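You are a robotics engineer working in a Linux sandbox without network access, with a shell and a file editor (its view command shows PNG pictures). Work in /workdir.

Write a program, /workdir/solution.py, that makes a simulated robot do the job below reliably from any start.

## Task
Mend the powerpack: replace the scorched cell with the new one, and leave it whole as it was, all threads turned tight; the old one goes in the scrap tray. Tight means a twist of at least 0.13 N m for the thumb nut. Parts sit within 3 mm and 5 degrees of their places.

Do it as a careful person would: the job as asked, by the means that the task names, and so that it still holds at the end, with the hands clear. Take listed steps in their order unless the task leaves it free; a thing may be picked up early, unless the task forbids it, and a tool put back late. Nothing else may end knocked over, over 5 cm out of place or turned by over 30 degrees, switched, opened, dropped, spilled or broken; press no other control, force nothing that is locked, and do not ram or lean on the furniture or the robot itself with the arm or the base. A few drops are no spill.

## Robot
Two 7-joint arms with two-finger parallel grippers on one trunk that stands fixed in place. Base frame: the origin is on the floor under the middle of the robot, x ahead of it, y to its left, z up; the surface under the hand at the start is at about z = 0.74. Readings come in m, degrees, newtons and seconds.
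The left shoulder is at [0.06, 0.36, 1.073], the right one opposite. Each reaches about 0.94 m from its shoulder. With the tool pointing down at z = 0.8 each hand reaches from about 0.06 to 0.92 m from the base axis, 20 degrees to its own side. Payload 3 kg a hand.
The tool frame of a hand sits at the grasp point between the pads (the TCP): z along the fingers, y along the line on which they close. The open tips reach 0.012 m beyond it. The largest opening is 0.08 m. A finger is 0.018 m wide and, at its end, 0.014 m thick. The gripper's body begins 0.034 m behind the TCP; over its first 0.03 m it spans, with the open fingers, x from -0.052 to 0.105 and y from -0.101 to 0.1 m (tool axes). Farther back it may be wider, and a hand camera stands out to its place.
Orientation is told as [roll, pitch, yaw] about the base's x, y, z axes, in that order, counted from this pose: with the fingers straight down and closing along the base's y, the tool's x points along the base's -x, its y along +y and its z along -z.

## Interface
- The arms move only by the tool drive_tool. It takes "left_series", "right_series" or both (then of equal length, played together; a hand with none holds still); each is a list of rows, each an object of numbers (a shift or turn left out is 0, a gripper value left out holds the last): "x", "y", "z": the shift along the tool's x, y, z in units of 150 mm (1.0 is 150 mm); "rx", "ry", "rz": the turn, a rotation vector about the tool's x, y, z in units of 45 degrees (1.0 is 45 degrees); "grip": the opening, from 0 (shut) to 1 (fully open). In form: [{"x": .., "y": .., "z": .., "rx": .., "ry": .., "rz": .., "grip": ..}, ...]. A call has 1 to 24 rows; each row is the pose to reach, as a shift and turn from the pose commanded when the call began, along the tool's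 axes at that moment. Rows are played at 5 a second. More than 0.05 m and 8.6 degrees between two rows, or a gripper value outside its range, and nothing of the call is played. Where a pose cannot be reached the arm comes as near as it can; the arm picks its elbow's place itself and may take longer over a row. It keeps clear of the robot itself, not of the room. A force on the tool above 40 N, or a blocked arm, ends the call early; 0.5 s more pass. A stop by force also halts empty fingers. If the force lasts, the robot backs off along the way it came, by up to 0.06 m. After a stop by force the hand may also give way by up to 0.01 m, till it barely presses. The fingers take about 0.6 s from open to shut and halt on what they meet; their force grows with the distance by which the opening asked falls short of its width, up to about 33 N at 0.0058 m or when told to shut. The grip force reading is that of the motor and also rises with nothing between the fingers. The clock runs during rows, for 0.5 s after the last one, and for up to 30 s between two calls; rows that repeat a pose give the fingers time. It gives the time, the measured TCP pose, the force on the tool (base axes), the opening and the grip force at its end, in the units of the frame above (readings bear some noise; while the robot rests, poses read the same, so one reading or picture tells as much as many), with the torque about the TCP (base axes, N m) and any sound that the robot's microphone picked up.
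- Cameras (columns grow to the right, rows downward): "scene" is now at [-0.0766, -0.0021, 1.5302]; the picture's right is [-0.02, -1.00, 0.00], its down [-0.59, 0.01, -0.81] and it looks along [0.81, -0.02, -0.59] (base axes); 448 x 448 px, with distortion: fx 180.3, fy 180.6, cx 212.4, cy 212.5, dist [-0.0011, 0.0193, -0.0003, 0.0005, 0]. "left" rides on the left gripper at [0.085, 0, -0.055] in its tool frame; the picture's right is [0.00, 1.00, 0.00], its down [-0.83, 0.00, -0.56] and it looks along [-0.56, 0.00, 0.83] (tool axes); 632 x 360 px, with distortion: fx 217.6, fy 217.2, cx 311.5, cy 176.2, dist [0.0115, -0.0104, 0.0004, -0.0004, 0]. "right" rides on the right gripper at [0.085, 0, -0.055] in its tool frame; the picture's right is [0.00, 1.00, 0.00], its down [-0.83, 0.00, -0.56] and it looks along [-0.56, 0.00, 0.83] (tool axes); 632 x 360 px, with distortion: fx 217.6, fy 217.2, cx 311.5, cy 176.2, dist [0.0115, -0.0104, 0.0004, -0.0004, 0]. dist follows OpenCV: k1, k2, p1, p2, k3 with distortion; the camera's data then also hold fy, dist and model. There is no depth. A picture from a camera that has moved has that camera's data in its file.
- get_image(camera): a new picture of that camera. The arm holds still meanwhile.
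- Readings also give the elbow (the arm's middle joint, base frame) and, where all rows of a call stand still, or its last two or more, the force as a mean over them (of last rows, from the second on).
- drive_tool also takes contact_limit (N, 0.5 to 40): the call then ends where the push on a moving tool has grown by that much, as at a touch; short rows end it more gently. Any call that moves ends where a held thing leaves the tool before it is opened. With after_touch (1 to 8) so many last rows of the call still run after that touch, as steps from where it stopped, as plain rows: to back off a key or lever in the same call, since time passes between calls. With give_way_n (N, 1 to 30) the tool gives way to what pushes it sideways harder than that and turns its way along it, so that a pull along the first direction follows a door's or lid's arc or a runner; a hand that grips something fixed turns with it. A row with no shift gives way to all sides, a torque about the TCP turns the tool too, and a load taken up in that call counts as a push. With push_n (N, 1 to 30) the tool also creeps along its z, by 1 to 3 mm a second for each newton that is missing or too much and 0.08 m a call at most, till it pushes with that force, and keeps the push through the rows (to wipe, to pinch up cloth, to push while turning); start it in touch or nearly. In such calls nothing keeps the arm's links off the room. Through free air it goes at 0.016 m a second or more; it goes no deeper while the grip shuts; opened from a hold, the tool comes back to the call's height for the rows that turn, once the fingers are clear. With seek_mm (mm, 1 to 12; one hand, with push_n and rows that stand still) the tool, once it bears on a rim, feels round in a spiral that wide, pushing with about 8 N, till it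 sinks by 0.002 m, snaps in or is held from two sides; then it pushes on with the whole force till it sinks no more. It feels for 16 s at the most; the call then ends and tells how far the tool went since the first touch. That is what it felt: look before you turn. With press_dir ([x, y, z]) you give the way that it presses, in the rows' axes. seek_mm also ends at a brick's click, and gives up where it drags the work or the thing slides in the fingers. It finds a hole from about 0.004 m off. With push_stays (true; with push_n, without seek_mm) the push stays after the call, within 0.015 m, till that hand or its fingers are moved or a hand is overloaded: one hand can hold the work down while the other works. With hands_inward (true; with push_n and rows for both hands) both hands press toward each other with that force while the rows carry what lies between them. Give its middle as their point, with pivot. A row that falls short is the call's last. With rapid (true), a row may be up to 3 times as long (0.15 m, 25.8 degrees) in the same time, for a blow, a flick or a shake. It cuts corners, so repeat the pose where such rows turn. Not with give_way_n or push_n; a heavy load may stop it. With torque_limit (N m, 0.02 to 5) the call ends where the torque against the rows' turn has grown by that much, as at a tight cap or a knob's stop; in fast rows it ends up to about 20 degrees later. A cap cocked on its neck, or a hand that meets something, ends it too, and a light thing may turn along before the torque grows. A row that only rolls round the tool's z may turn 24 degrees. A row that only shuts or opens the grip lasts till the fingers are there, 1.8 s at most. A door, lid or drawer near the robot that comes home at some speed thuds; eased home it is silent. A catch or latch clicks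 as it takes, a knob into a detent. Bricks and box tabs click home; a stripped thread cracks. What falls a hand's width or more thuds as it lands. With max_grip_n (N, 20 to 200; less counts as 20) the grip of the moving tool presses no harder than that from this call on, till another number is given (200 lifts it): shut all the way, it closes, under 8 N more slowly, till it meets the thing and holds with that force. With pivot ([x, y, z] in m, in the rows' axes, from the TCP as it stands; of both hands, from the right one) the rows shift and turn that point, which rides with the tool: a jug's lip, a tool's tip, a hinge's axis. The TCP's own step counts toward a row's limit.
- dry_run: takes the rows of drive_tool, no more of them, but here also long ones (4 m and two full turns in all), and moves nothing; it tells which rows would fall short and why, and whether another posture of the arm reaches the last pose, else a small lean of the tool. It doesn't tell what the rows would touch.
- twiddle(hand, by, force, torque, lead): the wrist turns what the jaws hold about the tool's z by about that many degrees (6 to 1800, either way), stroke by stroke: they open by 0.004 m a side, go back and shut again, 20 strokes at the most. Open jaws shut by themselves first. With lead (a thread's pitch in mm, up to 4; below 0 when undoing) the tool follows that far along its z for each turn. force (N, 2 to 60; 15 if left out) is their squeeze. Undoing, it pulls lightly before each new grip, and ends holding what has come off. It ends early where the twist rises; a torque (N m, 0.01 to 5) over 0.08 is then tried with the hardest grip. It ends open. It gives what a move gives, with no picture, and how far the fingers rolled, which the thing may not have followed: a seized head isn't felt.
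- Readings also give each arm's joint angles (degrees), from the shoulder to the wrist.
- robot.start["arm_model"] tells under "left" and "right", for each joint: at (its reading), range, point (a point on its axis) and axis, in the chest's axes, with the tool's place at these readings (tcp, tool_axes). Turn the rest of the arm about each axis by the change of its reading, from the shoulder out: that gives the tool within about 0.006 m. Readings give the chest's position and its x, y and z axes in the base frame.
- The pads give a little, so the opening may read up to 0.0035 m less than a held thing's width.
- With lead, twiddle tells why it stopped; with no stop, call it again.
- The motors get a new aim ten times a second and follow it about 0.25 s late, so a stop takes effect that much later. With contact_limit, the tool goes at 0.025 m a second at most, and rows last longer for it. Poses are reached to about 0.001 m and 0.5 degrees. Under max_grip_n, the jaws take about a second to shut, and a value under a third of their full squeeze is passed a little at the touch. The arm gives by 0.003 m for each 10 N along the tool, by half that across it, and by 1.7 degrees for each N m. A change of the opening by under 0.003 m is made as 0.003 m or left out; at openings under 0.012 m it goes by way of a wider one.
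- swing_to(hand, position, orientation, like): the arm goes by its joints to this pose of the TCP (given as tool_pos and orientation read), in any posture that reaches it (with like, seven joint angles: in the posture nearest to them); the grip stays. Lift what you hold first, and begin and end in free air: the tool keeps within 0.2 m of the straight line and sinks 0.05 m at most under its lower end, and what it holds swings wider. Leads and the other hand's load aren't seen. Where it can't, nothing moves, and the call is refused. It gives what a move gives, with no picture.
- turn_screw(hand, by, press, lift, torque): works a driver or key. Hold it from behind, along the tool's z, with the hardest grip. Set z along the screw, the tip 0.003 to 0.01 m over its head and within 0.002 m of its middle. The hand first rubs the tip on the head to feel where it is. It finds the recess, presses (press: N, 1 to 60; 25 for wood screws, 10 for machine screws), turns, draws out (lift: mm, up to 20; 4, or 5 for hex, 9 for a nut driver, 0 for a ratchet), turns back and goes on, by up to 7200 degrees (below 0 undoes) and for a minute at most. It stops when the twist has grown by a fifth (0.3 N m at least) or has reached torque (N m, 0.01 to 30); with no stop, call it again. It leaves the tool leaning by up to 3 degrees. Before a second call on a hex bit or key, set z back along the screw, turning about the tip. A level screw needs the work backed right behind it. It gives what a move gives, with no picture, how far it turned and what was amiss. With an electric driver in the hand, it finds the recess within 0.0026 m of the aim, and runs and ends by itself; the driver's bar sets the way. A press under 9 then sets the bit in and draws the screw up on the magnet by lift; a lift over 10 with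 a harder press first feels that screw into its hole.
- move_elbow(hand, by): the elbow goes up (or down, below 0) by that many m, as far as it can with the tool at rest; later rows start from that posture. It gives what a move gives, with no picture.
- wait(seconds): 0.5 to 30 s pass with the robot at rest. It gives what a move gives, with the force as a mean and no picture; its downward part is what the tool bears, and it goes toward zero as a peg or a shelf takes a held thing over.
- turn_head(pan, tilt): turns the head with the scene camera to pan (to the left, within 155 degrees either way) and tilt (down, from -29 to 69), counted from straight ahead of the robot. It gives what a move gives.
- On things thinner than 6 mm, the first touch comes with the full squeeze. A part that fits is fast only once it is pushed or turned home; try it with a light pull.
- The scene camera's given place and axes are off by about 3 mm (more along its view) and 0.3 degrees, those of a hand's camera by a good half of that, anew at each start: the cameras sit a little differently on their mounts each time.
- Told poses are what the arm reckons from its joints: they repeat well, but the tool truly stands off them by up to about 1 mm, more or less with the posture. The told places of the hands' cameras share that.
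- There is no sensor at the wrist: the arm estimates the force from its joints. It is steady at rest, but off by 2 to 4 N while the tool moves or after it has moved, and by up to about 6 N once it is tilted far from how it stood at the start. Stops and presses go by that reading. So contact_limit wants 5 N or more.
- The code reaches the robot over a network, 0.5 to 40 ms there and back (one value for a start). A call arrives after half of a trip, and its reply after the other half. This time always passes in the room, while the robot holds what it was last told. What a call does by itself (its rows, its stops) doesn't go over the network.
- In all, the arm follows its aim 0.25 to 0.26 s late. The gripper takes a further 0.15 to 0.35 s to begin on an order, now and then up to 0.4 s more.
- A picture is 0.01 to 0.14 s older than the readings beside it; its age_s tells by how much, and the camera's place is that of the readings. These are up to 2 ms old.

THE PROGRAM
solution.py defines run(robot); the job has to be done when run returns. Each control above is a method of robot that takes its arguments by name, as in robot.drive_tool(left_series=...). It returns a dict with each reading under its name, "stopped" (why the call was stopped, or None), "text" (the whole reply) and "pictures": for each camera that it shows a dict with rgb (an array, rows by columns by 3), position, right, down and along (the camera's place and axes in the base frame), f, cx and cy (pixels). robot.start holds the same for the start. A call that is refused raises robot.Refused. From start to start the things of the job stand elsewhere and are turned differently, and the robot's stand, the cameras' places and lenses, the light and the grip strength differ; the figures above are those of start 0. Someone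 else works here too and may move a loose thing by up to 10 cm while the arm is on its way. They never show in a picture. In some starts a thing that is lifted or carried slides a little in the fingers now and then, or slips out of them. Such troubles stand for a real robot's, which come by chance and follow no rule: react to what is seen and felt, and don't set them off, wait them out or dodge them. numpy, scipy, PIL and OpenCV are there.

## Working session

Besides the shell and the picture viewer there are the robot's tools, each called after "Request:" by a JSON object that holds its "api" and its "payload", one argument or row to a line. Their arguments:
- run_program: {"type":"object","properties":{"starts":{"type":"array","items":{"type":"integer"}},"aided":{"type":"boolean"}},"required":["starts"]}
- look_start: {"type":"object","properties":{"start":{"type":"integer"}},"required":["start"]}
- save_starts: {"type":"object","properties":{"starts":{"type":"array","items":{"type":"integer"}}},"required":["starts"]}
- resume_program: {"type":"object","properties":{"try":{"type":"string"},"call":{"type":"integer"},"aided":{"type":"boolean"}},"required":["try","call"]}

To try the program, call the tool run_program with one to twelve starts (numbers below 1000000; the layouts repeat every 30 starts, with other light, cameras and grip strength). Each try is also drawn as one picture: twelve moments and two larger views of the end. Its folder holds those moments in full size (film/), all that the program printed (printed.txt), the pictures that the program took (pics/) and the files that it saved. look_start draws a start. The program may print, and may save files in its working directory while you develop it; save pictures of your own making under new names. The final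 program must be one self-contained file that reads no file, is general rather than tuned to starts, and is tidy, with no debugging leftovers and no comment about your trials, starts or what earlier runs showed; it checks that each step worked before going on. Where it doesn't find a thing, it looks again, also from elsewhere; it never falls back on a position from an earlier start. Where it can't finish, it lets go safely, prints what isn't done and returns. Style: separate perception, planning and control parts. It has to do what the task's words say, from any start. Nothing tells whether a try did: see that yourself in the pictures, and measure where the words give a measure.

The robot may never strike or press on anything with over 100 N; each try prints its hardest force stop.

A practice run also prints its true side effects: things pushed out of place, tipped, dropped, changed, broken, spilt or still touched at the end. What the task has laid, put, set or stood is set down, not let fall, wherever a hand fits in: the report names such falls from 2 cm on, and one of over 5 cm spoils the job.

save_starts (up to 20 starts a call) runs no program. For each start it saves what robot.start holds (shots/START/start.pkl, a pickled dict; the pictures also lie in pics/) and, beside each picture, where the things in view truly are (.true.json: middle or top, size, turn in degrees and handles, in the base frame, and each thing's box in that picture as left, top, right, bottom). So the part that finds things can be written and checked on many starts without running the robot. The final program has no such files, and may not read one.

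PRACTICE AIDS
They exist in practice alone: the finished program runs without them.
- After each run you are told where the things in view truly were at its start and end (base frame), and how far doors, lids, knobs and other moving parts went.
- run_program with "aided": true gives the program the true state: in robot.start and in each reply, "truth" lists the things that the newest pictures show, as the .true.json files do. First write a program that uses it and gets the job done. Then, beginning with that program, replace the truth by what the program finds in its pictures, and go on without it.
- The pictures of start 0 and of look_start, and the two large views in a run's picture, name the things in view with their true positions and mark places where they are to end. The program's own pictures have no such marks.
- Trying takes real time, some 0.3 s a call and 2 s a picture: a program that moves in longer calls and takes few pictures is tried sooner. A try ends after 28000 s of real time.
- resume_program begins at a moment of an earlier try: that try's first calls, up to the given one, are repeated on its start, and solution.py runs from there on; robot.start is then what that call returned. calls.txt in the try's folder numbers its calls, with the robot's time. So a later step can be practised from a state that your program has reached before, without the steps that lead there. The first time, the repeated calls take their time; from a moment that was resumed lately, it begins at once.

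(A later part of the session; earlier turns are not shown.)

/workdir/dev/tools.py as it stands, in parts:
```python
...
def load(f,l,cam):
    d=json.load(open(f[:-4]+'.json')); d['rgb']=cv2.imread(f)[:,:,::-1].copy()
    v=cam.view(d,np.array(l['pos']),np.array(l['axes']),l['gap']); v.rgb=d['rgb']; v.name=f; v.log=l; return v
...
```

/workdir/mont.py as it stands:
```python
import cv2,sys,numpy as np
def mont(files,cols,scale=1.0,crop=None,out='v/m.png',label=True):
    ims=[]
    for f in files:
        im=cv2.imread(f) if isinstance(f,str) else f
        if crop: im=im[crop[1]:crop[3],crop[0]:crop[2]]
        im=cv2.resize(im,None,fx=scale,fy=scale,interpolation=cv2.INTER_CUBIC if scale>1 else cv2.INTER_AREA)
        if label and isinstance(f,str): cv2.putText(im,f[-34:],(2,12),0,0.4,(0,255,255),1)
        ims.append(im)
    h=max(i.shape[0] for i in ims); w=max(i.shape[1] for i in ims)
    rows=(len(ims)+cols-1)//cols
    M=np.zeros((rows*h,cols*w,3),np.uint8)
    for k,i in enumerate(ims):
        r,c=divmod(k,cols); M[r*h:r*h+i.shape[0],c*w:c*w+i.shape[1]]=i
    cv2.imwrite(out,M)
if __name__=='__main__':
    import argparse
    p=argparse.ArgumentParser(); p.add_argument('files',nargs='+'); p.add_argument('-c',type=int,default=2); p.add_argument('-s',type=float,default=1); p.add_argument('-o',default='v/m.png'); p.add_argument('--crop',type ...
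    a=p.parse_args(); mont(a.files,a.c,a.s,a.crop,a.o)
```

Request:
{"api": "run_program", "payload": {
  "starts": [1]
}}

```text
start 1: the program ran to its end; ended at 28 s after 23 calls; force stops 0; side effects: none; picture: runs/019_start1/film.png
truly, at the start (base frame, m): cell frame middle [0.563, -0.045, 0.81], turned -90.0 degrees; contact lid middle [0.563, -0.045, 0.822], turned -90.0 degrees; battery cell middle [0.563, -0.011, 0.781], turned -90.0 degrees; battery cell middle [0.563, -0.034, 0.781], turned -90.0 degrees; new cell middle [0.443, 0.103, 0.773], turned 100.0 degrees; battery cell middle [0.563, -0.079, 0.781], turned -90.0 degrees; thumb nut middle [0.563, 0.018, 0.836], turned -90.0 degrees; thumb nut middle [0.563, -0.108, 0.836], turned -90.0 degrees; scorched cell middle [0.563, -0.056, 0.781], turned -90.0 degrees; scrap tray top [0.585, -0.195, 0.744], turned -90.0 degrees; swab tube middle [0.47, -0.294, 0.785], turned -90.0 degrees; lens fluid bottle middle [0.48, -0.347, 0.774], turned -90.0 degrees; red lens brush middle [0.38, -0.312, 0.788], turned -90.0 degrees; air blower middle [0.385, -0.377, 0.798], turned -90.0 degrees; putty pot middle [0.475, -0.417, 0.769], turned -90.0 degrees; cleaning caddy middle [0.483, -0.372, 0.752], turned -90.0 degrees
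truly, at the end (base frame, m): cell frame middle [0.563, -0.045, 0.81], turned -90.0 degrees; contact lid middle [0.563, -0.045, 0.822], turned -90.0 degrees; new cell middle [0.443, 0.103, 0.773], turned 100.0 degrees; thumb nut middle [0.563, 0.018, 0.836], turned -90.0 degrees; thumb nut middle [0.563, -0.108, 0.836], turned -90.0 degrees; scrap tray top [0.585, -0.195, 0.744], turned -90.0 degrees; swab tube middle [0.47, -0.294, 0.785], turned -90.0 degrees; red lens brush middle [0.38, -0.312, 0.788], turned -90.0 degrees; lens fluid bottle middle [0.48, -0.347, 0.774], turned -90.0 degrees; air blower middle [0.385, -0.377, 0.798], turned -90.0 degrees; scrap tray middle [0.585, -0.195, 0.752], turned -90.0 degrees; powerpack base middle [0.563, -0.045, 0.79], turned -90.0 degrees; putty pot middle [0.475, -0.417, 0.769], turned -90.0 degrees; cleaning caddy middle [0.483, -0.372, 0.752], turned -90.0 degrees; cell stand middle [0.563, 0.105, 0.751], turned -90.0 degrees; screen spray middle [0.39, -0.444, 0.795], turned -90.0 degrees
[ 0.4499 -0.2003  1.1002] [0.4498 0.0601 1.1299]
[ 0.4499 -0.2003  1.1002] [0.4498 0.0601 1.1299]
[ 0.4498 -0.1999  1.1002] [0.4498 0.0601 1.1299]
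[ 0.4495 -0.2     1.1002] [0.4498 0.0601 1.1299]
[ 0.4495 -0.2     1.1002] [0.4498 0.0601 1.1299]
```

```bash
cd /workdir && python3 mont.py $(ls runs/019_start1/pics/*_left.png | tail -5) -c 3 -s 1.6 --crop 130 0 500 300 -o v/a.png; grep -h -A25 leaflet shots/*/pics/*.true.json | head -40
```

```text
{"time_s": 0.0, "things": [{"name": "contact lid", "centre": [0.513, 0.005, 0.822], "size": [0.156, 0.044, 0.015], "yaw": -90.0, "tilt": 0, "foot_top_z": [0.815, 0.83], "box": [106, 102, 225, 134]}, {"name": "new cell", "centre": [0.589, 0.152, 0.773], "size": [0.018, 0.018, 0.066], "yaw": -136.0, "tilt": 0, "foot_top_z": [0.74, 0.806], "box": [268, 137, 282, 161]}, {"name": "thumb nut", "centre": [0.513, 0.068, 0.836], "size": [0.021, 0.021, 0.013], "yaw": -90.0, "tilt": 0, "foot_top_z": [0.83, 0.843], "box": [198, 114, 215, 130]}, {"name": "thumb nut", "centre": [0.513, -0.058, 0.836], "size": [0.021, 0.021, 0.013], "yaw": -90.0, "tilt": 0, "foot_top_z": [0.83, 0.843], "box": [109, 114, 130, 130]}, {"name": "scrap tray", "top": [0.535, -0.145, 0.744], "size": [0.068, 0.092], "yaw": -90.0}, {"name": "cell stand", "centre": [0.513, 0.155, 0.751], "size": [0.05, 0.05, 0.022], "yaw": -90.0, "tilt": 0, "foot_top_z": [0.74, 0.762], "box": [260, 88, 290, 117]}, {"name": "orange keycap", "centre": [0.544, 0.242, 0.745], "size": [0.018, 0.018, 0.011], "yaw": -90.0, "tilt": 0, "foot_top_z": [0.74, 0.751], "box": [318, 114, 328, 125]}, {"name": "grey keycap", "centre": [0.543, 0.29, 0.745], "size": [0.018, 0.018, 0.011], "yaw": -90.0, "tilt": 0, "foot_top_z": [0.74, 0.751], "box": [343, 114, 354, 125]}, {"name": "scrap tray", "centre": [0.535, -0.145, 0.752], "size": [0.075, 0.1, 0.025], "yaw": -90.0, "tilt": 0, "foot_top_z": [0.74, 0.765], "box": [71, 87, 145, 145]}, {"name": "grey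 keycap", "centre": [0.596, 0.242, 0.745], "size": [0.018, 0.018, 0.011], "yaw": -97.0, "tilt": 0, "foot_top_z": [0.74, 0.751], "box": [318, 140, 328, 150]}, {"name": "orange keycap", "centre": [0.596, 0.29, 0.745], "size": [0.018, 0.018, 0.011], "yaw": -97.0, "tilt": 0, "foot_top_z": [0.74, 0.751], "box": [341, 140, 351, 150]}, {"name": "teal keycap", "centre": [0.543, 0.338, 0.745], "size": [0.018, 0.018, 0.011], "yaw": -83.0, "tilt": 0, "foot_top_z": [0.74, 0.751], "box": [369, 114, 379, 125]}, {"name": "green cloth", "centre": [0.755, -0.397, 0.758], "corners": [[0.672, -0.501, 0.741], [0.743, -0.523, 0.757], [0.816, -0.3, 0.743], [0.719, -0.316, 0.766]], "top_z": 0.794, "own_corners": [[0.816, -0.3, 0.743], [0.733, -0.369, 0.741], [0.672, -0.501, 0.741], [0.827, -0.375, 0.741]], "lies_open": 0.22, "box": [-5, 176, 111, 232]}, {"name": "swab tube", "centre": [0.42, -0.244, 0.785], "size": [0.026, 0.026, 0.082], "yaw": -90.0, "tilt": 0, "foot_top_z": [0.744, 0.826], "box": [-25, 39, 28, 66]}, {"name": "teal keycap", "centre": [0.596, 0.338, 0.745], "size": [0.018, 0.018, 0.011], "yaw": -83.0, "tilt": 0, "foot_top_z": [0.74, 0.751], "box": [365, 140, 375, 150]}, {"name": "powerpack leaflet", "centre": [0.832, 0.023, 0.873], "size": [0.42, 0.193, 0.265], "yaw": -81.0, "tilt": 0, "foot_top_z": [0.74, 1.005], "box": [112, 187, 323, 360]}]}
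--
{"time_s": 0.0, "things": [{"name": "contact lid", "centre": [0.513, 0.005, 0.822], "size": [0.156, 0.044, 0.015], "yaw": -90.0, "tilt": 0, "foot_top_z": [0.815, 0.83], "box": [446, -24, 590, -14]}, {"name": "new cell", "centre": [0.589, 0.152, 0.773], "size": [0.018, 0.018, 0.066], "yaw": -136.0, "tilt": 0, "foot_top_z": [0.74, 0.806], "box": [548, 30, 605, 50]}, {"name": "thumb nut", "centre": [0.513, 0.068, 0.836], "size": [0.021, 0.021, 0.013], "yaw": -90.0, "tilt": 0, "foot_top_z": [0.83, 0.843]}, {"name": "thumb nut", "centre": [0.513, -0.058, 0.836], "size": [0.021, 0.021, 0.013], "yaw": -90.0, "tilt": 0, "foot_top_z": [0.83, 0.843]}, {"name": "scrap tray", "top": [0.535, -0.145, 0.744], "size": [0.068, 0.092], "yaw": -90.0}, {"name": "cell stand", "centre": [0.513, 0.155, 0.751], "size": [0.05, 0.05, 0.022], "yaw": -90.0, "tilt": 0, "foot_top_z": [0.74, 0.762], "box": [559, -19, 605, 0]}, {"name": "orange keycap", "centre": [0.544, 0.242, 0.745], "size": [0.018, 0.018, 0.011], "yaw": -90.0, "tilt": 0, "foot_top_z": [0.74, 0.751], "box": [614, -1, 637, 18]}, {"name": "grey keycap", "centre": [0.543, 0.29, 0.745], "size": [0.018, 0.018, 0.011], "yaw": -90.0, "tilt": 0, "foot_top_z": [0.74, 0.751]}, {"name": "scrap tray", "centre": [0.535, -0.145, 0.752], "size": [0.075, 0.1, 0.025], "yaw": -90.0, "tilt": 0, "foot_top_z": [0.74, 0.765], "box": [336, -25, 400, 32]}, {"name": "grey keycap", "centre": [0.596, 0.242, 0.745], "size": [0.018, 0.018, 0.011], "yaw": -97.0, "tilt": 0, "foot_top_z": [0.74, 0.751], "box": [596, 38, 618, 54]}, {"name": "orange keycap", "centre": [0.596, 0.29, 0.745], "size": [0.018, 0.018, 0.011], "yaw": -97.0, "tilt": 0, "foot_top_z": [0.74, 0.751], "box": [621, 41, 642, 57]}, {"name": "teal keycap", "centre": [0.543, 0.338, 0.745], "size":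 [0.018, 0.018, 0.011], "yaw": -83.0, "tilt": 0, "foot_top_z": [0.74, 0.751]}, {"name": "green cloth", "centre": [0.755, -0.397, 0.758], "corners": [[0.672, -0.501, 0.741], [0.743, -0.523, 0.757], [0.816, -0.3, 0.743], [0.719, -0.316, 0.766]], "top_z": 0.794, "own_corners": [[0.816, -0.3, 0.743], [0.733, -0.369, 0.741], [0.672, -0.501, 0.741], [0.827, -0.375, 0.741]], "lies_open": 0.22, "box": [141, 92, 271, 176]}, {"name": "swab tube", "centre": [0.42, -0.244, 0.785], "size": [0.026, 0.026, 0.082], "yaw": -90.0, "tilt": 0, "foot_top_z": [0.744, 0.826]}, {"name": "teal keycap", "centre": [0.596, 0.338, 0.745], "size": [0.018, 0.018, 0.011], "yaw": -83.0, "tilt": 0, "foot_top_z": [0.74, 0.751]}, {"name": "powerpack leaflet", "centre": [0.832, 0.023, 0.873], "size": [0.42, 0.193, 0.265], "yaw": -81.0, "tilt": 0, "foot_top_z": [0.74, 1.005], "box": [320, 112, 650, 332]}]}
--
{"time_s": 0.0, "things": [{"name": "contact lid", "centre": [0.513, 0.005, 0.822], "size": [0.156, 0.044, 0.015], "yaw": -90.0, "tilt": 0, "foot_top_z": [0.815, 0.83], "box": [190, 208, 221, 217]}, {"name": "new cell", "centre": [0.589, 0.152, 0.773], "size": [0.018, 0.018, 0.066], "yaw": -136.0, "tilt": 0, "foot_top_z": [0.74, 0.806], "box": [177, 203, 182, 213]}, {"name": "thumb nut", "centre": [0.513, 0.068, 0.836], "size": [0.021, 0.021, 0.013], "yaw": -90.0, "tilt": 0, "foot_top_z": [0.83, 0.843]}, {"name": "thumb nut", "centre": [0.513, -0.058, 0.836], "size": [0.021, 0.021, 0.013], "yaw": -90.0, "tilt": 0, "foot_top_z": [0.83, 0.843]}, {"name": "scrap tray", "top": [0.535, -0.145, 0.744], "size": [0.068, 0.092], "yaw": -90.0}, {"name": "cell stand", "centre": [0.513, 0.155, 0.751], "size": [0.05, 0.05, 0.022], "yaw": -90.0, "tilt": 0, "foot_top_z": [0.74, 0.762], "box": [174, 217, 184, 226]}, {"name":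 "orange keycap", "centre": [0.544, 0.242, 0.745], "size": [0.018, 0.018, 0.011], "yaw": -90.0, "tilt": 0, "foot_top_z": [0.74, 0.751]}, {"name": "grey keycap", "centre": [0.543, 0.29, 0.745], "size": [0.018, 0.018, 0.011], "yaw": -90.0, "tilt": 0, "foot_top_z": [0.74, 0.751]}, {"name": "scrap tray", "centre": [0.535, -0.145, 0.752], "size": [0.075, 0.1, 0.025], "yaw": -90.0, "tilt": 0, "foot_top_z": [0.74, 0.765], "box": [225, 208, 240, 224]}, {"name": "grey keycap", "centre": [0.596, 0.242, 0.745], "size": [0.018, 0.018, 0.011], "yaw": -97.0, "tilt": 0, "foot_top_z": [0.74, 0.751]}, {"name": "orange keycap", "centre": [0.596, 0.29, 0.745], "size": [0.018, 0.018, 0.011], "yaw": -97.0, "tilt": 0, "foot_top_z": [0.74, 0.751]}, {"name": "teal keycap", "centre": [0.543, 0.338, 0.745], "size": [0.018, 0.018, 0.011], "yaw": -83.0, "tilt": 0, "foot_top_z": [0.74, 0.751]}, {"name": "green cloth", "centre": [0.755, -0.397, 0.758], "corners": [[0.672, -0.501, 0.741], [0.743, -0.523, 0.757], [0.816, -0.3, 0.743], [0.719, -0.316, 0.766]], "top_z": 0.794, "own_corners": [[0.816, -0.3, 0.743], [0.733, -0.369, 0.741], [0.672, -0.501, 0.741], [0.827, -0.375, 0.741]], "lies_open": 0.22, "box": [250, 179, 287, 198]}, {"name": "swab tube", "centre": [0.42, -0.244, 0.785], "size": [0.026, 0.026, 0.082], "yaw": -90.0, "tilt": 0, "foot_top_z": [0.744, 0.826], "box": [250, 222, 259, 235]}, {"name": "teal keycap", "centre": [0.596, 0.338, 0.745], "size": [0.018, 0.018, 0.011], "yaw": -83.0, "tilt": 0, "foot_top_z": [0.74, 0.751]}, {"name": "powerpack leaflet", "centre": [0.832, 0.023, 0.873], "size": [0.42, 0.193, 0.265], "yaw": -81.0, "tilt": 0, "foot_top_z": [0.74, 1.005], "box": [166, 141, 236, 198]}]}
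```

View /workdir/v/a.png

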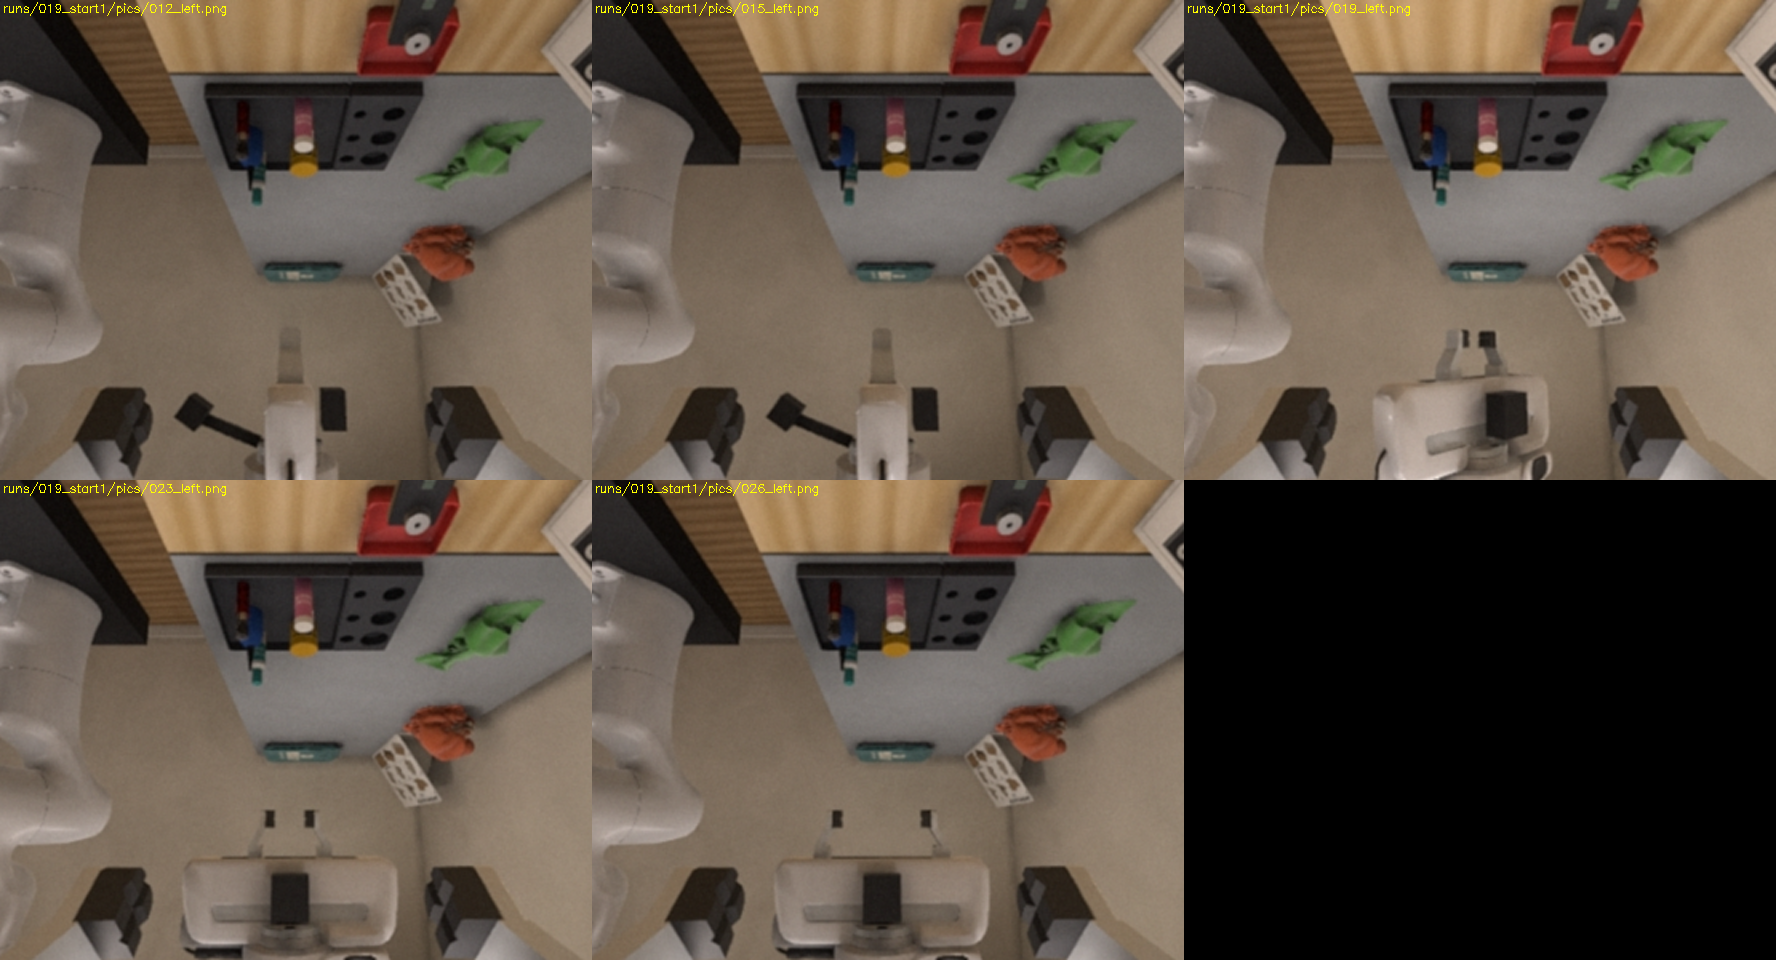

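```bash
cd /workdir && for r in 006 007 008; do echo == $r; cut -c1-330 runs/${r}_start1/printed.txt | head -14; done; cat dev/e4.py | head -60
```

```text
== 006
 t 5.5 p [ 0.5633 -0.108   0.9496] o [ 0.3 -0.2 90. ] err [ 0.3 -0.  -0.4] F [-1.1  0.9  0.6] T [-0.18 -0.17  0.2 ] gap 0.08 gf 0.0
t: 5.5
left_tool_pos: [0.4499, 0.3993, 1.0806]
left_orientation: [0.0, 0.0, 0.2]
left_force: [0.4, -0.9, 1.1]
left_ft_torque: [0.03, 0.08, 0.02]
left_finger_gap: 0.08
left_grip_force: 0.2
left_joint angles: [3.8, -28.2, -8.8, 145.2, -4.7, 62.8, -1.7]
left_elbow: [-0.0168, 0.3779, 1.3898]
right_tool_pos: [0.5633, -0.108, 0.9496]
right_orientation: [0.3, -0.2, 90.0]
right_force: [-1.1, 0.9, 0.6]
right_ft_torque: [-0.18, -0.17, 0.2]
== 007
 t 9.9 p [ 0.563  -0.1081  0.8432] o [ 0.   0.  89.9] err [ 0.  -0.1 -0.3] F [-1.   1.1  0. ] T [-0.24 -0.08  0.15] gap 0.0301 gf 0.1
shut t 13.0 p [ 0.5631 -0.108   0.8435] o [  0.2   0.1 -45.3] err [0.1 0.  0. ] F [-0.3  0.6 -1.3] T [ 0.02 -0.06  0.03] gap 0.0195 gf 44.8
turned 270 t 16.1 p [ 0.5624 -0.1077  0.844 ] o [ 2.000e-01  1.000e-01 -1.348e+02] err [-0.6  0.3  0.5] F [-0.9 -0.2  3.3] T [-0.29  0.01  0.03] gap 0.0195 gf 44.8
    ["right joints allow a turn about the tool's z of: [350.0, -50.0]"]
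  pull t 17.1 p [ 0.5627 -0.1078  0.8459] o [ 4.00e-01 -1.00e-01 -1.35e+02] err [-0.3  0.2 -1.6] F [-0.5  2.2 -4.7] T [-0.34 -0.18 -0.09] gap 0.0195 gf 44.3
    [('thumb nut', [0.563, 0.018, 0.837], -90.0, 1), ('thumb nut', [0.563, -0.108, 0.838], -180.0, 1), ('contact l', [0.563, -0.045, 0.823], -90.0, 1)]
back t 22.2 p [ 0.5632 -0.1084  0.8442] o [  0.   -0.1 -45.4] err [ 0.2 -0.4  0.1] F [ 0.1  0.9 -1.1] T [-0.19  0.03  0.02] gap 0.0295 gf 0.0
    [('thumb nut', [0.563, 0.017, 0.836], -90.0, 0), ('thumb nut', [0.563, -0.109, 0.837], -180.0, 0)]
shut t 23.3 p [ 0.563  -0.1092  0.8441] o [  0.   -0.1 -44.8] err [ 0.  -1.2 -0. ] F [-0.5 -1.2 -0.7] T [-0.29  0.08  0.01] gap 0.0195 gf 45.1
turned 540 t 26.4 p [ 0.5625 -0.1081  0.8446] o [ 1.000e-01  0.000e+00 -1.349e+02] err [-0.5 -0.1  0.5] F [-1.2  0.9  1. ] T [-0.44 -0.05  0.05] gap 0.0195 gf 44.9
    ["right joints allow a turn about the tool's z of: [350.0, -50.0]"]
  pull t 27.4 p [ 0.5629 -0.1083  0.8464] o [   0.3   -0.2 -135.1] err [-0.1 -0.3 -1.7] F [-0.6  2.2 -7. ] T [-0.48 -0.02 -0.05] gap 0.0195 gf 44.6
    [('thumb nut', [0.563, 0.018, 0.837], -90.0, 1), ('thumb nut', [0.563, -0.108, 0.839], 90.0, 1), ('contact l', [0.563, -0.045, 0.823], -90.0, 1)]
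back t 32.7 p [ 0.5629 -0.1076  0.8445] o [ -0.1   0.  -45. ] err [-0.1  0.4 -0.2] F [-0.5  1.6 -0.5] T [-0.24 -0.15  0.06] gap 0.0295 gf 0.1
== 008
turned t 13.3 p [ 0.5624 -0.1081  0.8437] o [ -0.2   0.1 180. ] err [-0.6 -0.1  0.2] F [-0.4  0.2  0.1] T [-0.16 -0.01  0.12] gap 0.0201 gf 44.5
turned t 20.1 p [ 0.5631 -0.1084  0.8443] o [   0.1    0.  -179.9] err [ 0.1 -0.4  0.4] F [-0.2  0.   0.5] T [-0.07 -0.04  0.02] gap 0.0201 gf 44.8
turned t 27.4 p [ 0.5635 -0.1078  0.8449] o [   0.1    0.1 -179.9] err [0.5 0.2 0.6] F [ 0.9 -1.8  0.4] T [ 0.03 -0.1   0.03] gap 0.0201 gf 45.3
    [('thumb nut', [0.562, 0.018, 0.836], -90.0, 0), ('thumb nut', [0.563, -0.108, 0.837], 91.0, 0)]
turned t 34.2 p [ 0.5626 -0.1078  0.845 ] o [ -0.1   0.  180. ] err [-0.4  0.2  0.3] F [-1.2 -0.7  1.4] T [-0.02  0.    0.05] gap 0.0201 gf 44.9
turned t 41.3 p [ 0.563  -0.1083  0.8454] o [   0.     0.1 -179.9] err [ 0.  -0.3  0.3] F [-1.  -1.4  2. ] T [-0.12 -0.11  0.15] gap 0.0201 gf 45.1
turned t 48.1 p [ 0.5631 -0.108   0.846 ] o [  0.1   0.  179.9] err [0.1 0.  0.5] F [ 1.1 -0.7 -1.3] T [-0.14 -0.07  0.11] gap 0.0201 gf 45.0
    [('thumb nut', [0.562, 0.018, 0.836], -90.0, 0), ('thumb nut', [0.562, -0.108, 0.839], -89.0, 0)]
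turned t 55.1 p [ 0.5624 -0.1084  0.8464] o [   0.1   -0.  -179.8] err [-0.6 -0.4  0.5] F [-2.2  0.1  3.9] T [-0.12 -0.18 -0.02] gap 0.0201 gf 44.8
turned t 62.1 p [ 0.5626 -0.1084  0.8466] o [   0.1    0.1 -179.8] err [-0.4 -0.4  0.3] F [-1.   0.   1.1] T [-0.16 -0.05  0.03] gap 0.0201 gf 44.9
turned t 68.6 p [ 0.5632 -0.1086  0.8472] o [   0.     0.  -179.9] err [ 0.2 -0.6  0.5] F [-0.6 -0.6  1.9] T [-0.17 -0.07  0.15] gap 0.0201 gf 44.9
    [('thumb nut', [0.562, 0.018, 0.836], -89.0, 0), ('thumb nut', [0.564, -0.108, 0.84], 92.0, 0)]
turned t 75.8 p [ 0.5632 -0.1084  0.8474] o [  0.    0.2 180. ] err [ 0.2 -0.4  0.3] F [ 0.7  1.  -0.8] T [-0.14  0.11  0.05] gap 0.0201 gf 44.4
turned t 82.6 p [ 0.5621 -0.1084  0.8481] o [   0.2    0.1 -179.7] err [-0.9 -0.4  0.6] F [0.  0.3 1.1] T [-0.19  0.05  0.12] gap 0.0201 gf 45.2
Y=rpy2R([0,0,90])
def undo(a,xy,park,y0,span,n):
    a.move([*xy,0.88],Y,grip=0.04); a.pic()
    a.move([*xy,0.8435],Y,grip=0.03,step=0.01); a.pic()
    roll(a,y0-90)
    for k in range(n):
        a.grip(0.0); r=roll(a,span); a.st('turned'); 
        if k==n-1: break
        a.move(a.cp+[0,0,min(0.005,(k+1)*span/360*0.0008)-min(0.005,k*span/360*0.0008)],grip=0.03,hold=0)
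        roll(a,-span)
        if k%3==2: a.pic(); tr(a.lastpic,'thumb nut')
    a.move(a.cp+[0,0,0.02],step=0.005); a.st('lifted'); a.pic(); tr(a.lastpic,'thumb nut')
    roll(a,90-y0-span); a.pic(); tr(a.lastpic,'thumb nut')
    a.move([*park,a.cp[2]]); a.move([*park,0.765]); a.move([*park,0.745],contact_limit=5,step=0.005); a.st('down'); extra(a.last); a.pic()
    a.grip(0.04); a.st(); a.move([*park,0.79]); a.pic(); tr(a.lastpic,'thumb nut'); a.move([*park,0.89])
def run(robot):
    a=Arm(robot,'right'); b=Arm(robot,'left')
    b.move([0.45,0.40,1.08])
    a.move([0.563,-0.108,0.95],Y)
    undo(a,(0.563,-0.108),(0.47,-0.14),0,180,14)
    a.move([0.563,0.018,0.89]); a.pic(); 
    xy=max(truth(a.lastpic,'thumb nut'),key=lambda x:x['centre'][1])['centre'][:2]
    undo(a,xy,(0.41,-0.14),-45,270,10)
    a.move([0.563,-0.045,0.89],grip=0.07); a.pic(); tr(a.lastpic,'contact lid','powerpack base')
```

```bash
cd /workdir && cat dev/base.py | head -70; tail -25 runs/017_start1/printed.txt | cut -c1-420; python3 - <<'EOF'
import json,glob,numpy as np
for r in sorted(glob.glob('runs/018_start*')):
    log=json.load(open(r+'/log.json')); P={}
    for l in log:
        for x in l['truth']:
            if 'centre' in x and x['name'] not in('thumb nut','battery cell') and 'keycap' not in x['name']: P.setdefault(x['name'],[]).append((l['tag'],x['centre']))
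    for n,v in P.items():
        a=np.array([c for t,c in v])
        if np.ptp(a,axis=0).max()>0.004: print(r,n,v)
EOF
```

```text
import numpy as np, cv2, json, pickle, os, sys
np.set_printoptions(suppress=True,linewidth=200)
from scipy.spatial.transform import Rotation as Rot
R0=np.diag([-1.,1.,-1.])
def rpy2R(o): return Rot.from_euler('xyz',o,degrees=True).as_matrix()@R0
def R2rpy(R): return Rot.from_matrix(R@R0).as_euler('xyz',degrees=True)
class Arm:
    def __init__(s,robot,side):
        s.robot=robot; s.side=side; s.read(robot.start); s.cp=s.p.copy(); s.cR=s.R.copy()
    def read(s,r):
        s.last=r; s.p=np.array(r[s.side+'_tool_pos'],float); s.R=rpy2R(r[s.side+'_orientation'])
        s.gap=r[s.side+'_finger_gap']; s.F=np.array(r[s.side+'_force']); s.T=np.array(r[s.side+'_ft_torque'])
        return r
    def row(s,p,R,grip=None):
        d=s.cR.T@(np.asarray(p)-s.cp)/0.15; w=Rot.from_matrix(s.cR.T@R).as_rotvec(degrees=True)/45
        r=dict(x=float(d[0]),y=float(d[1]),z=float(d[2]),rx=float(w[0]),ry=float(w[1]),rz=float(w[2]))
        if grip is not None: r['grip']=float(grip/0.08)
        return r
    def move(s,p,R=None,grip=None,step=0.035,ang=7.0,hold=1,show=False,**kw):
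        p=np.array(p,float); R=s.cR if R is None else R
        w=Rot.from_matrix(s.cR.T@R).as_rotvec(degrees=True)
        n=max(1,int(np.ceil(max(np.linalg.norm(p-s.cp)/step,np.linalg.norm(w)/ang))))
        P=[(s.cp+(p-s.cp)*k/n,s.cR@Rot.from_rotvec(w*k/n,degrees=True).as_matrix()) for k in range(1,n+1)]
        P+=[P[-1]]*hold
        while P:
            Q,P=P[:24],P[24:]
            r=s.read(s.robot.drive_tool(**{s.side+'_series':[s.row(a,b,grip) for a,b in Q]},**kw))
            p0=s.cp; s.cp,s.cR=Q[-1][0].copy(),Q[-1][1].copy()
            if show: print(r['text'])
            if r['stopped']:
                print('STOP',r['stopped'][:100]); u=(s.cp-p0)/max(1e-9,np.linalg.norm(s.cp-p0)); s.cp=p0+u*(u@(s.p-p0)); break
        return r
    def sync(s,p,o):
        r=s.read(s.robot.swing_to(hand=s.side,position=[float(x) for x in p],orientation=[float(x) for x in o],like=list(s.last[s.side+'_joint angles'])))
        s.cp=np.array(p,float); s.cR=rpy2R(o); return r
    def go(s,p,R=None,tol=0.0003,**kw):
        R=s.cR if R is None else R; p=np.array(p,float)
        s.move(p,R,hold=0,**kw)
        for k in range(4):
            e=np.linalg.norm(s.p-p); ea=np.degrees(Rot.from_matrix(s.R.T@R).magnitude())
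            if e<tol and ea<0.3: break
            s.cp=s.p.copy(); s.cR=s.R.copy(); s.move(p,R,hold=0)
        return k
    def grip(s,g,**kw): return s.move(s.cp,grip=g,hold=0,**kw)
    def pic(s):
        r=s.robot.get_image(camera=s.side); s.lastpic=r; return r['pictures'][s.side]
    def st(s,tag=''): print(tag,'t',s.last['t'],'p',s.p,'o',R2rpy(s.R).round(1),'err',((s.p-s.cp)*1000).round(1),'F',s.F,'T',s.T,'gap',s.gap,'gf',s.last[s.side+'_grip_force'],flush=True)
def cam_pose(target,dist,pitch,yaw=0,roll=0):
    R=rpy2R([roll,pitch,yaw]); along=R@np.array([-0.5624,0,0.8269]); c=np.array(target)-along*dist
    return c-R@np.array([0.085,0,-0.055]),R
def truth(r,name):
    t=r['truth']; t=t['things'] if isinstance(t,dict) else t
    return [x for x in t if x['name']==name]
def roll(a,deg,grip=None,step=23.5,hold=1,pre=0,**kw):
    n=int(np.ceil(abs(deg)/step)); g={} if grip is None else dict(grip=grip/0.08)
    rows=[dict(g,rz=0.0)]*pre+[dict(g,rz=-deg*k/n/45) for k in range(1,n+1)]; rows+=[rows[-1]]*hold
    r=a.read(a.robot.drive_tool(**{a.side+'_series':rows},**kw))
    if r['stopped']: print('STOP',r['stopped']); a.cp=a.p.copy(); a.cR=a.R.copy()
    else: a.cR=a.cR@Rot.from_rotvec([0,0,-deg],degrees=True).as_matrix()
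    return r
def tr(r,*names):
    print('   ',[(n[:9],x.get('centre'),x['yaw'],x.get('tilt')) for n in names for x in truth(r,n)])
def extra(r):
    print('   ',[l for l in r['text'].split('\n') if not l.startswith(('left_','right_','chest','head','t:'))])
0.06 21.8 the twist at the wrist rose to the torque asked for 0.0 2 ['fingers rolled: 0.0', 'strokes: 2', 'stopped: the twist at the wrist rose to the torque asked for']
    p [ 0.563  -0.1077  0.8442] yaw 89.4 [(-90.0, 0.836), (-91.0, 0.836), (-90.0, 0.822)]
0.1 34.8 the twist at the wrist rose to the torque asked for 2.0 2 ['fingers rolled: 2.0', 'strokes: 2', 'stopped: the twist at the wrist rose to the torque asked for']
    p [ 0.5629 -0.1077  0.8442] yaw 70.7 [(-90.0, 0.836), (-111.0, 0.836), (-90.0, 0.822)]
0.13 48.6 the twist at the wrist rose to the torque asked for 17.0 2 ['fingers rolled: 17.0', 'strokes: 2', 'stopped: the twist at the wrist rose to the torque asked for']
    p [ 0.5629 -0.1077  0.8442] yaw 43.4 [(-90.0, 0.836), (-139.0, 0.836), (-90.0, 0.822)]
0.13 60.7 the twist at the wrist rose to the torque asked for 2.0 2 ['fingers rolled: 2.0', 'strokes: 2', 'stopped: the twist at the wrist rose to the torque asked for']
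    p [ 0.563  -0.1076  0.8442] yaw 40.3 [(-90.0, 0.836), (-148.0, 0.836), (-90.0, 0.822)]
0.16 73.3 the twist at the wrist rose to the torque asked for 2.0 2 ['fingers rolled: 2.0', 'strokes: 2', 'stopped: the twist at the wrist rose to the torque asked for']
    p [ 0.563  -0.1076  0.8442] yaw 25.5 [(-90.0, 0.836), (-168.0, 0.836), (-90.0, 0.822)]
0.16 85.5 the twist at the wrist rose to the torque asked for 2.0 2 ['fingers rolled: 2.0', 'strokes: 2', 'stopped: the twist at the wrist rose to the torque asked for']
    p [ 0.5632 -0.1075  0.8442] yaw 21.2 [(-90.0, 0.836), (-174.0, 0.836), (-90.0, 0.822)]
0.2 98.2 the twist at the wrist rose to the torque asked for 2.0 2 ['fingers rolled: 2.0', 'strokes: 2', 'stopped: the twist at the wrist rose to the torque asked for']
    p [ 0.5634 -0.1078  0.8443] yaw 6.2 [(-90.0, 0.836), (173.0, 0.836), (-90.0, 0.822)]
0.2 110.4 the twist at the wrist rose to the torque asked for 2.0 2 ['fingers rolled: 2.0', 'strokes: 2', 'stopped: the twist at the wrist rose to the torque asked for']
    p [ 0.5632 -0.1078  0.8443] yaw 0.1 [(-90.0, 0.836), (166.0, 0.836), (-90.0, 0.822)]
0.25 123.6 the twist at the wrist rose to the torque asked for 17.0 2 ['fingers rolled: 17.0', 'strokes: 2', 'stopped: the twist at the wrist rose to the torque asked for']
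    p [ 0.5624 -0.1077  0.8442] yaw -21.2 [(-95.0, 0.836), (147.0, 0.836), (-94.0, 0.822)]
0.25 130.9 None 40.0 1 ['fingers rolled: 40.0', 'strokes: 1']
    p [ 0.5611 -0.1085  0.8447] yaw -61.3 [(-102.0, 0.836), (136.0, 0.836), (-102.0, 0.822)]
0.3 138.3 None 40.0 1 ['fingers rolled: 40.0', 'strokes: 1']
    p [ 0.5587 -0.1084  0.845 ] yaw -100.8 [(-112.0, 0.836), (125.0, 0.836), (-111.0, 0.822)]
0.4 152.2 None 40.0 1 ['fingers rolled: 40.0', 'strokes: 1']
    p [ 0.5561 -0.1089  0.8461] yaw -86.0 [(-126.0, 0.836), (109.0, 0.836), (-126.0, 0.822)]
```

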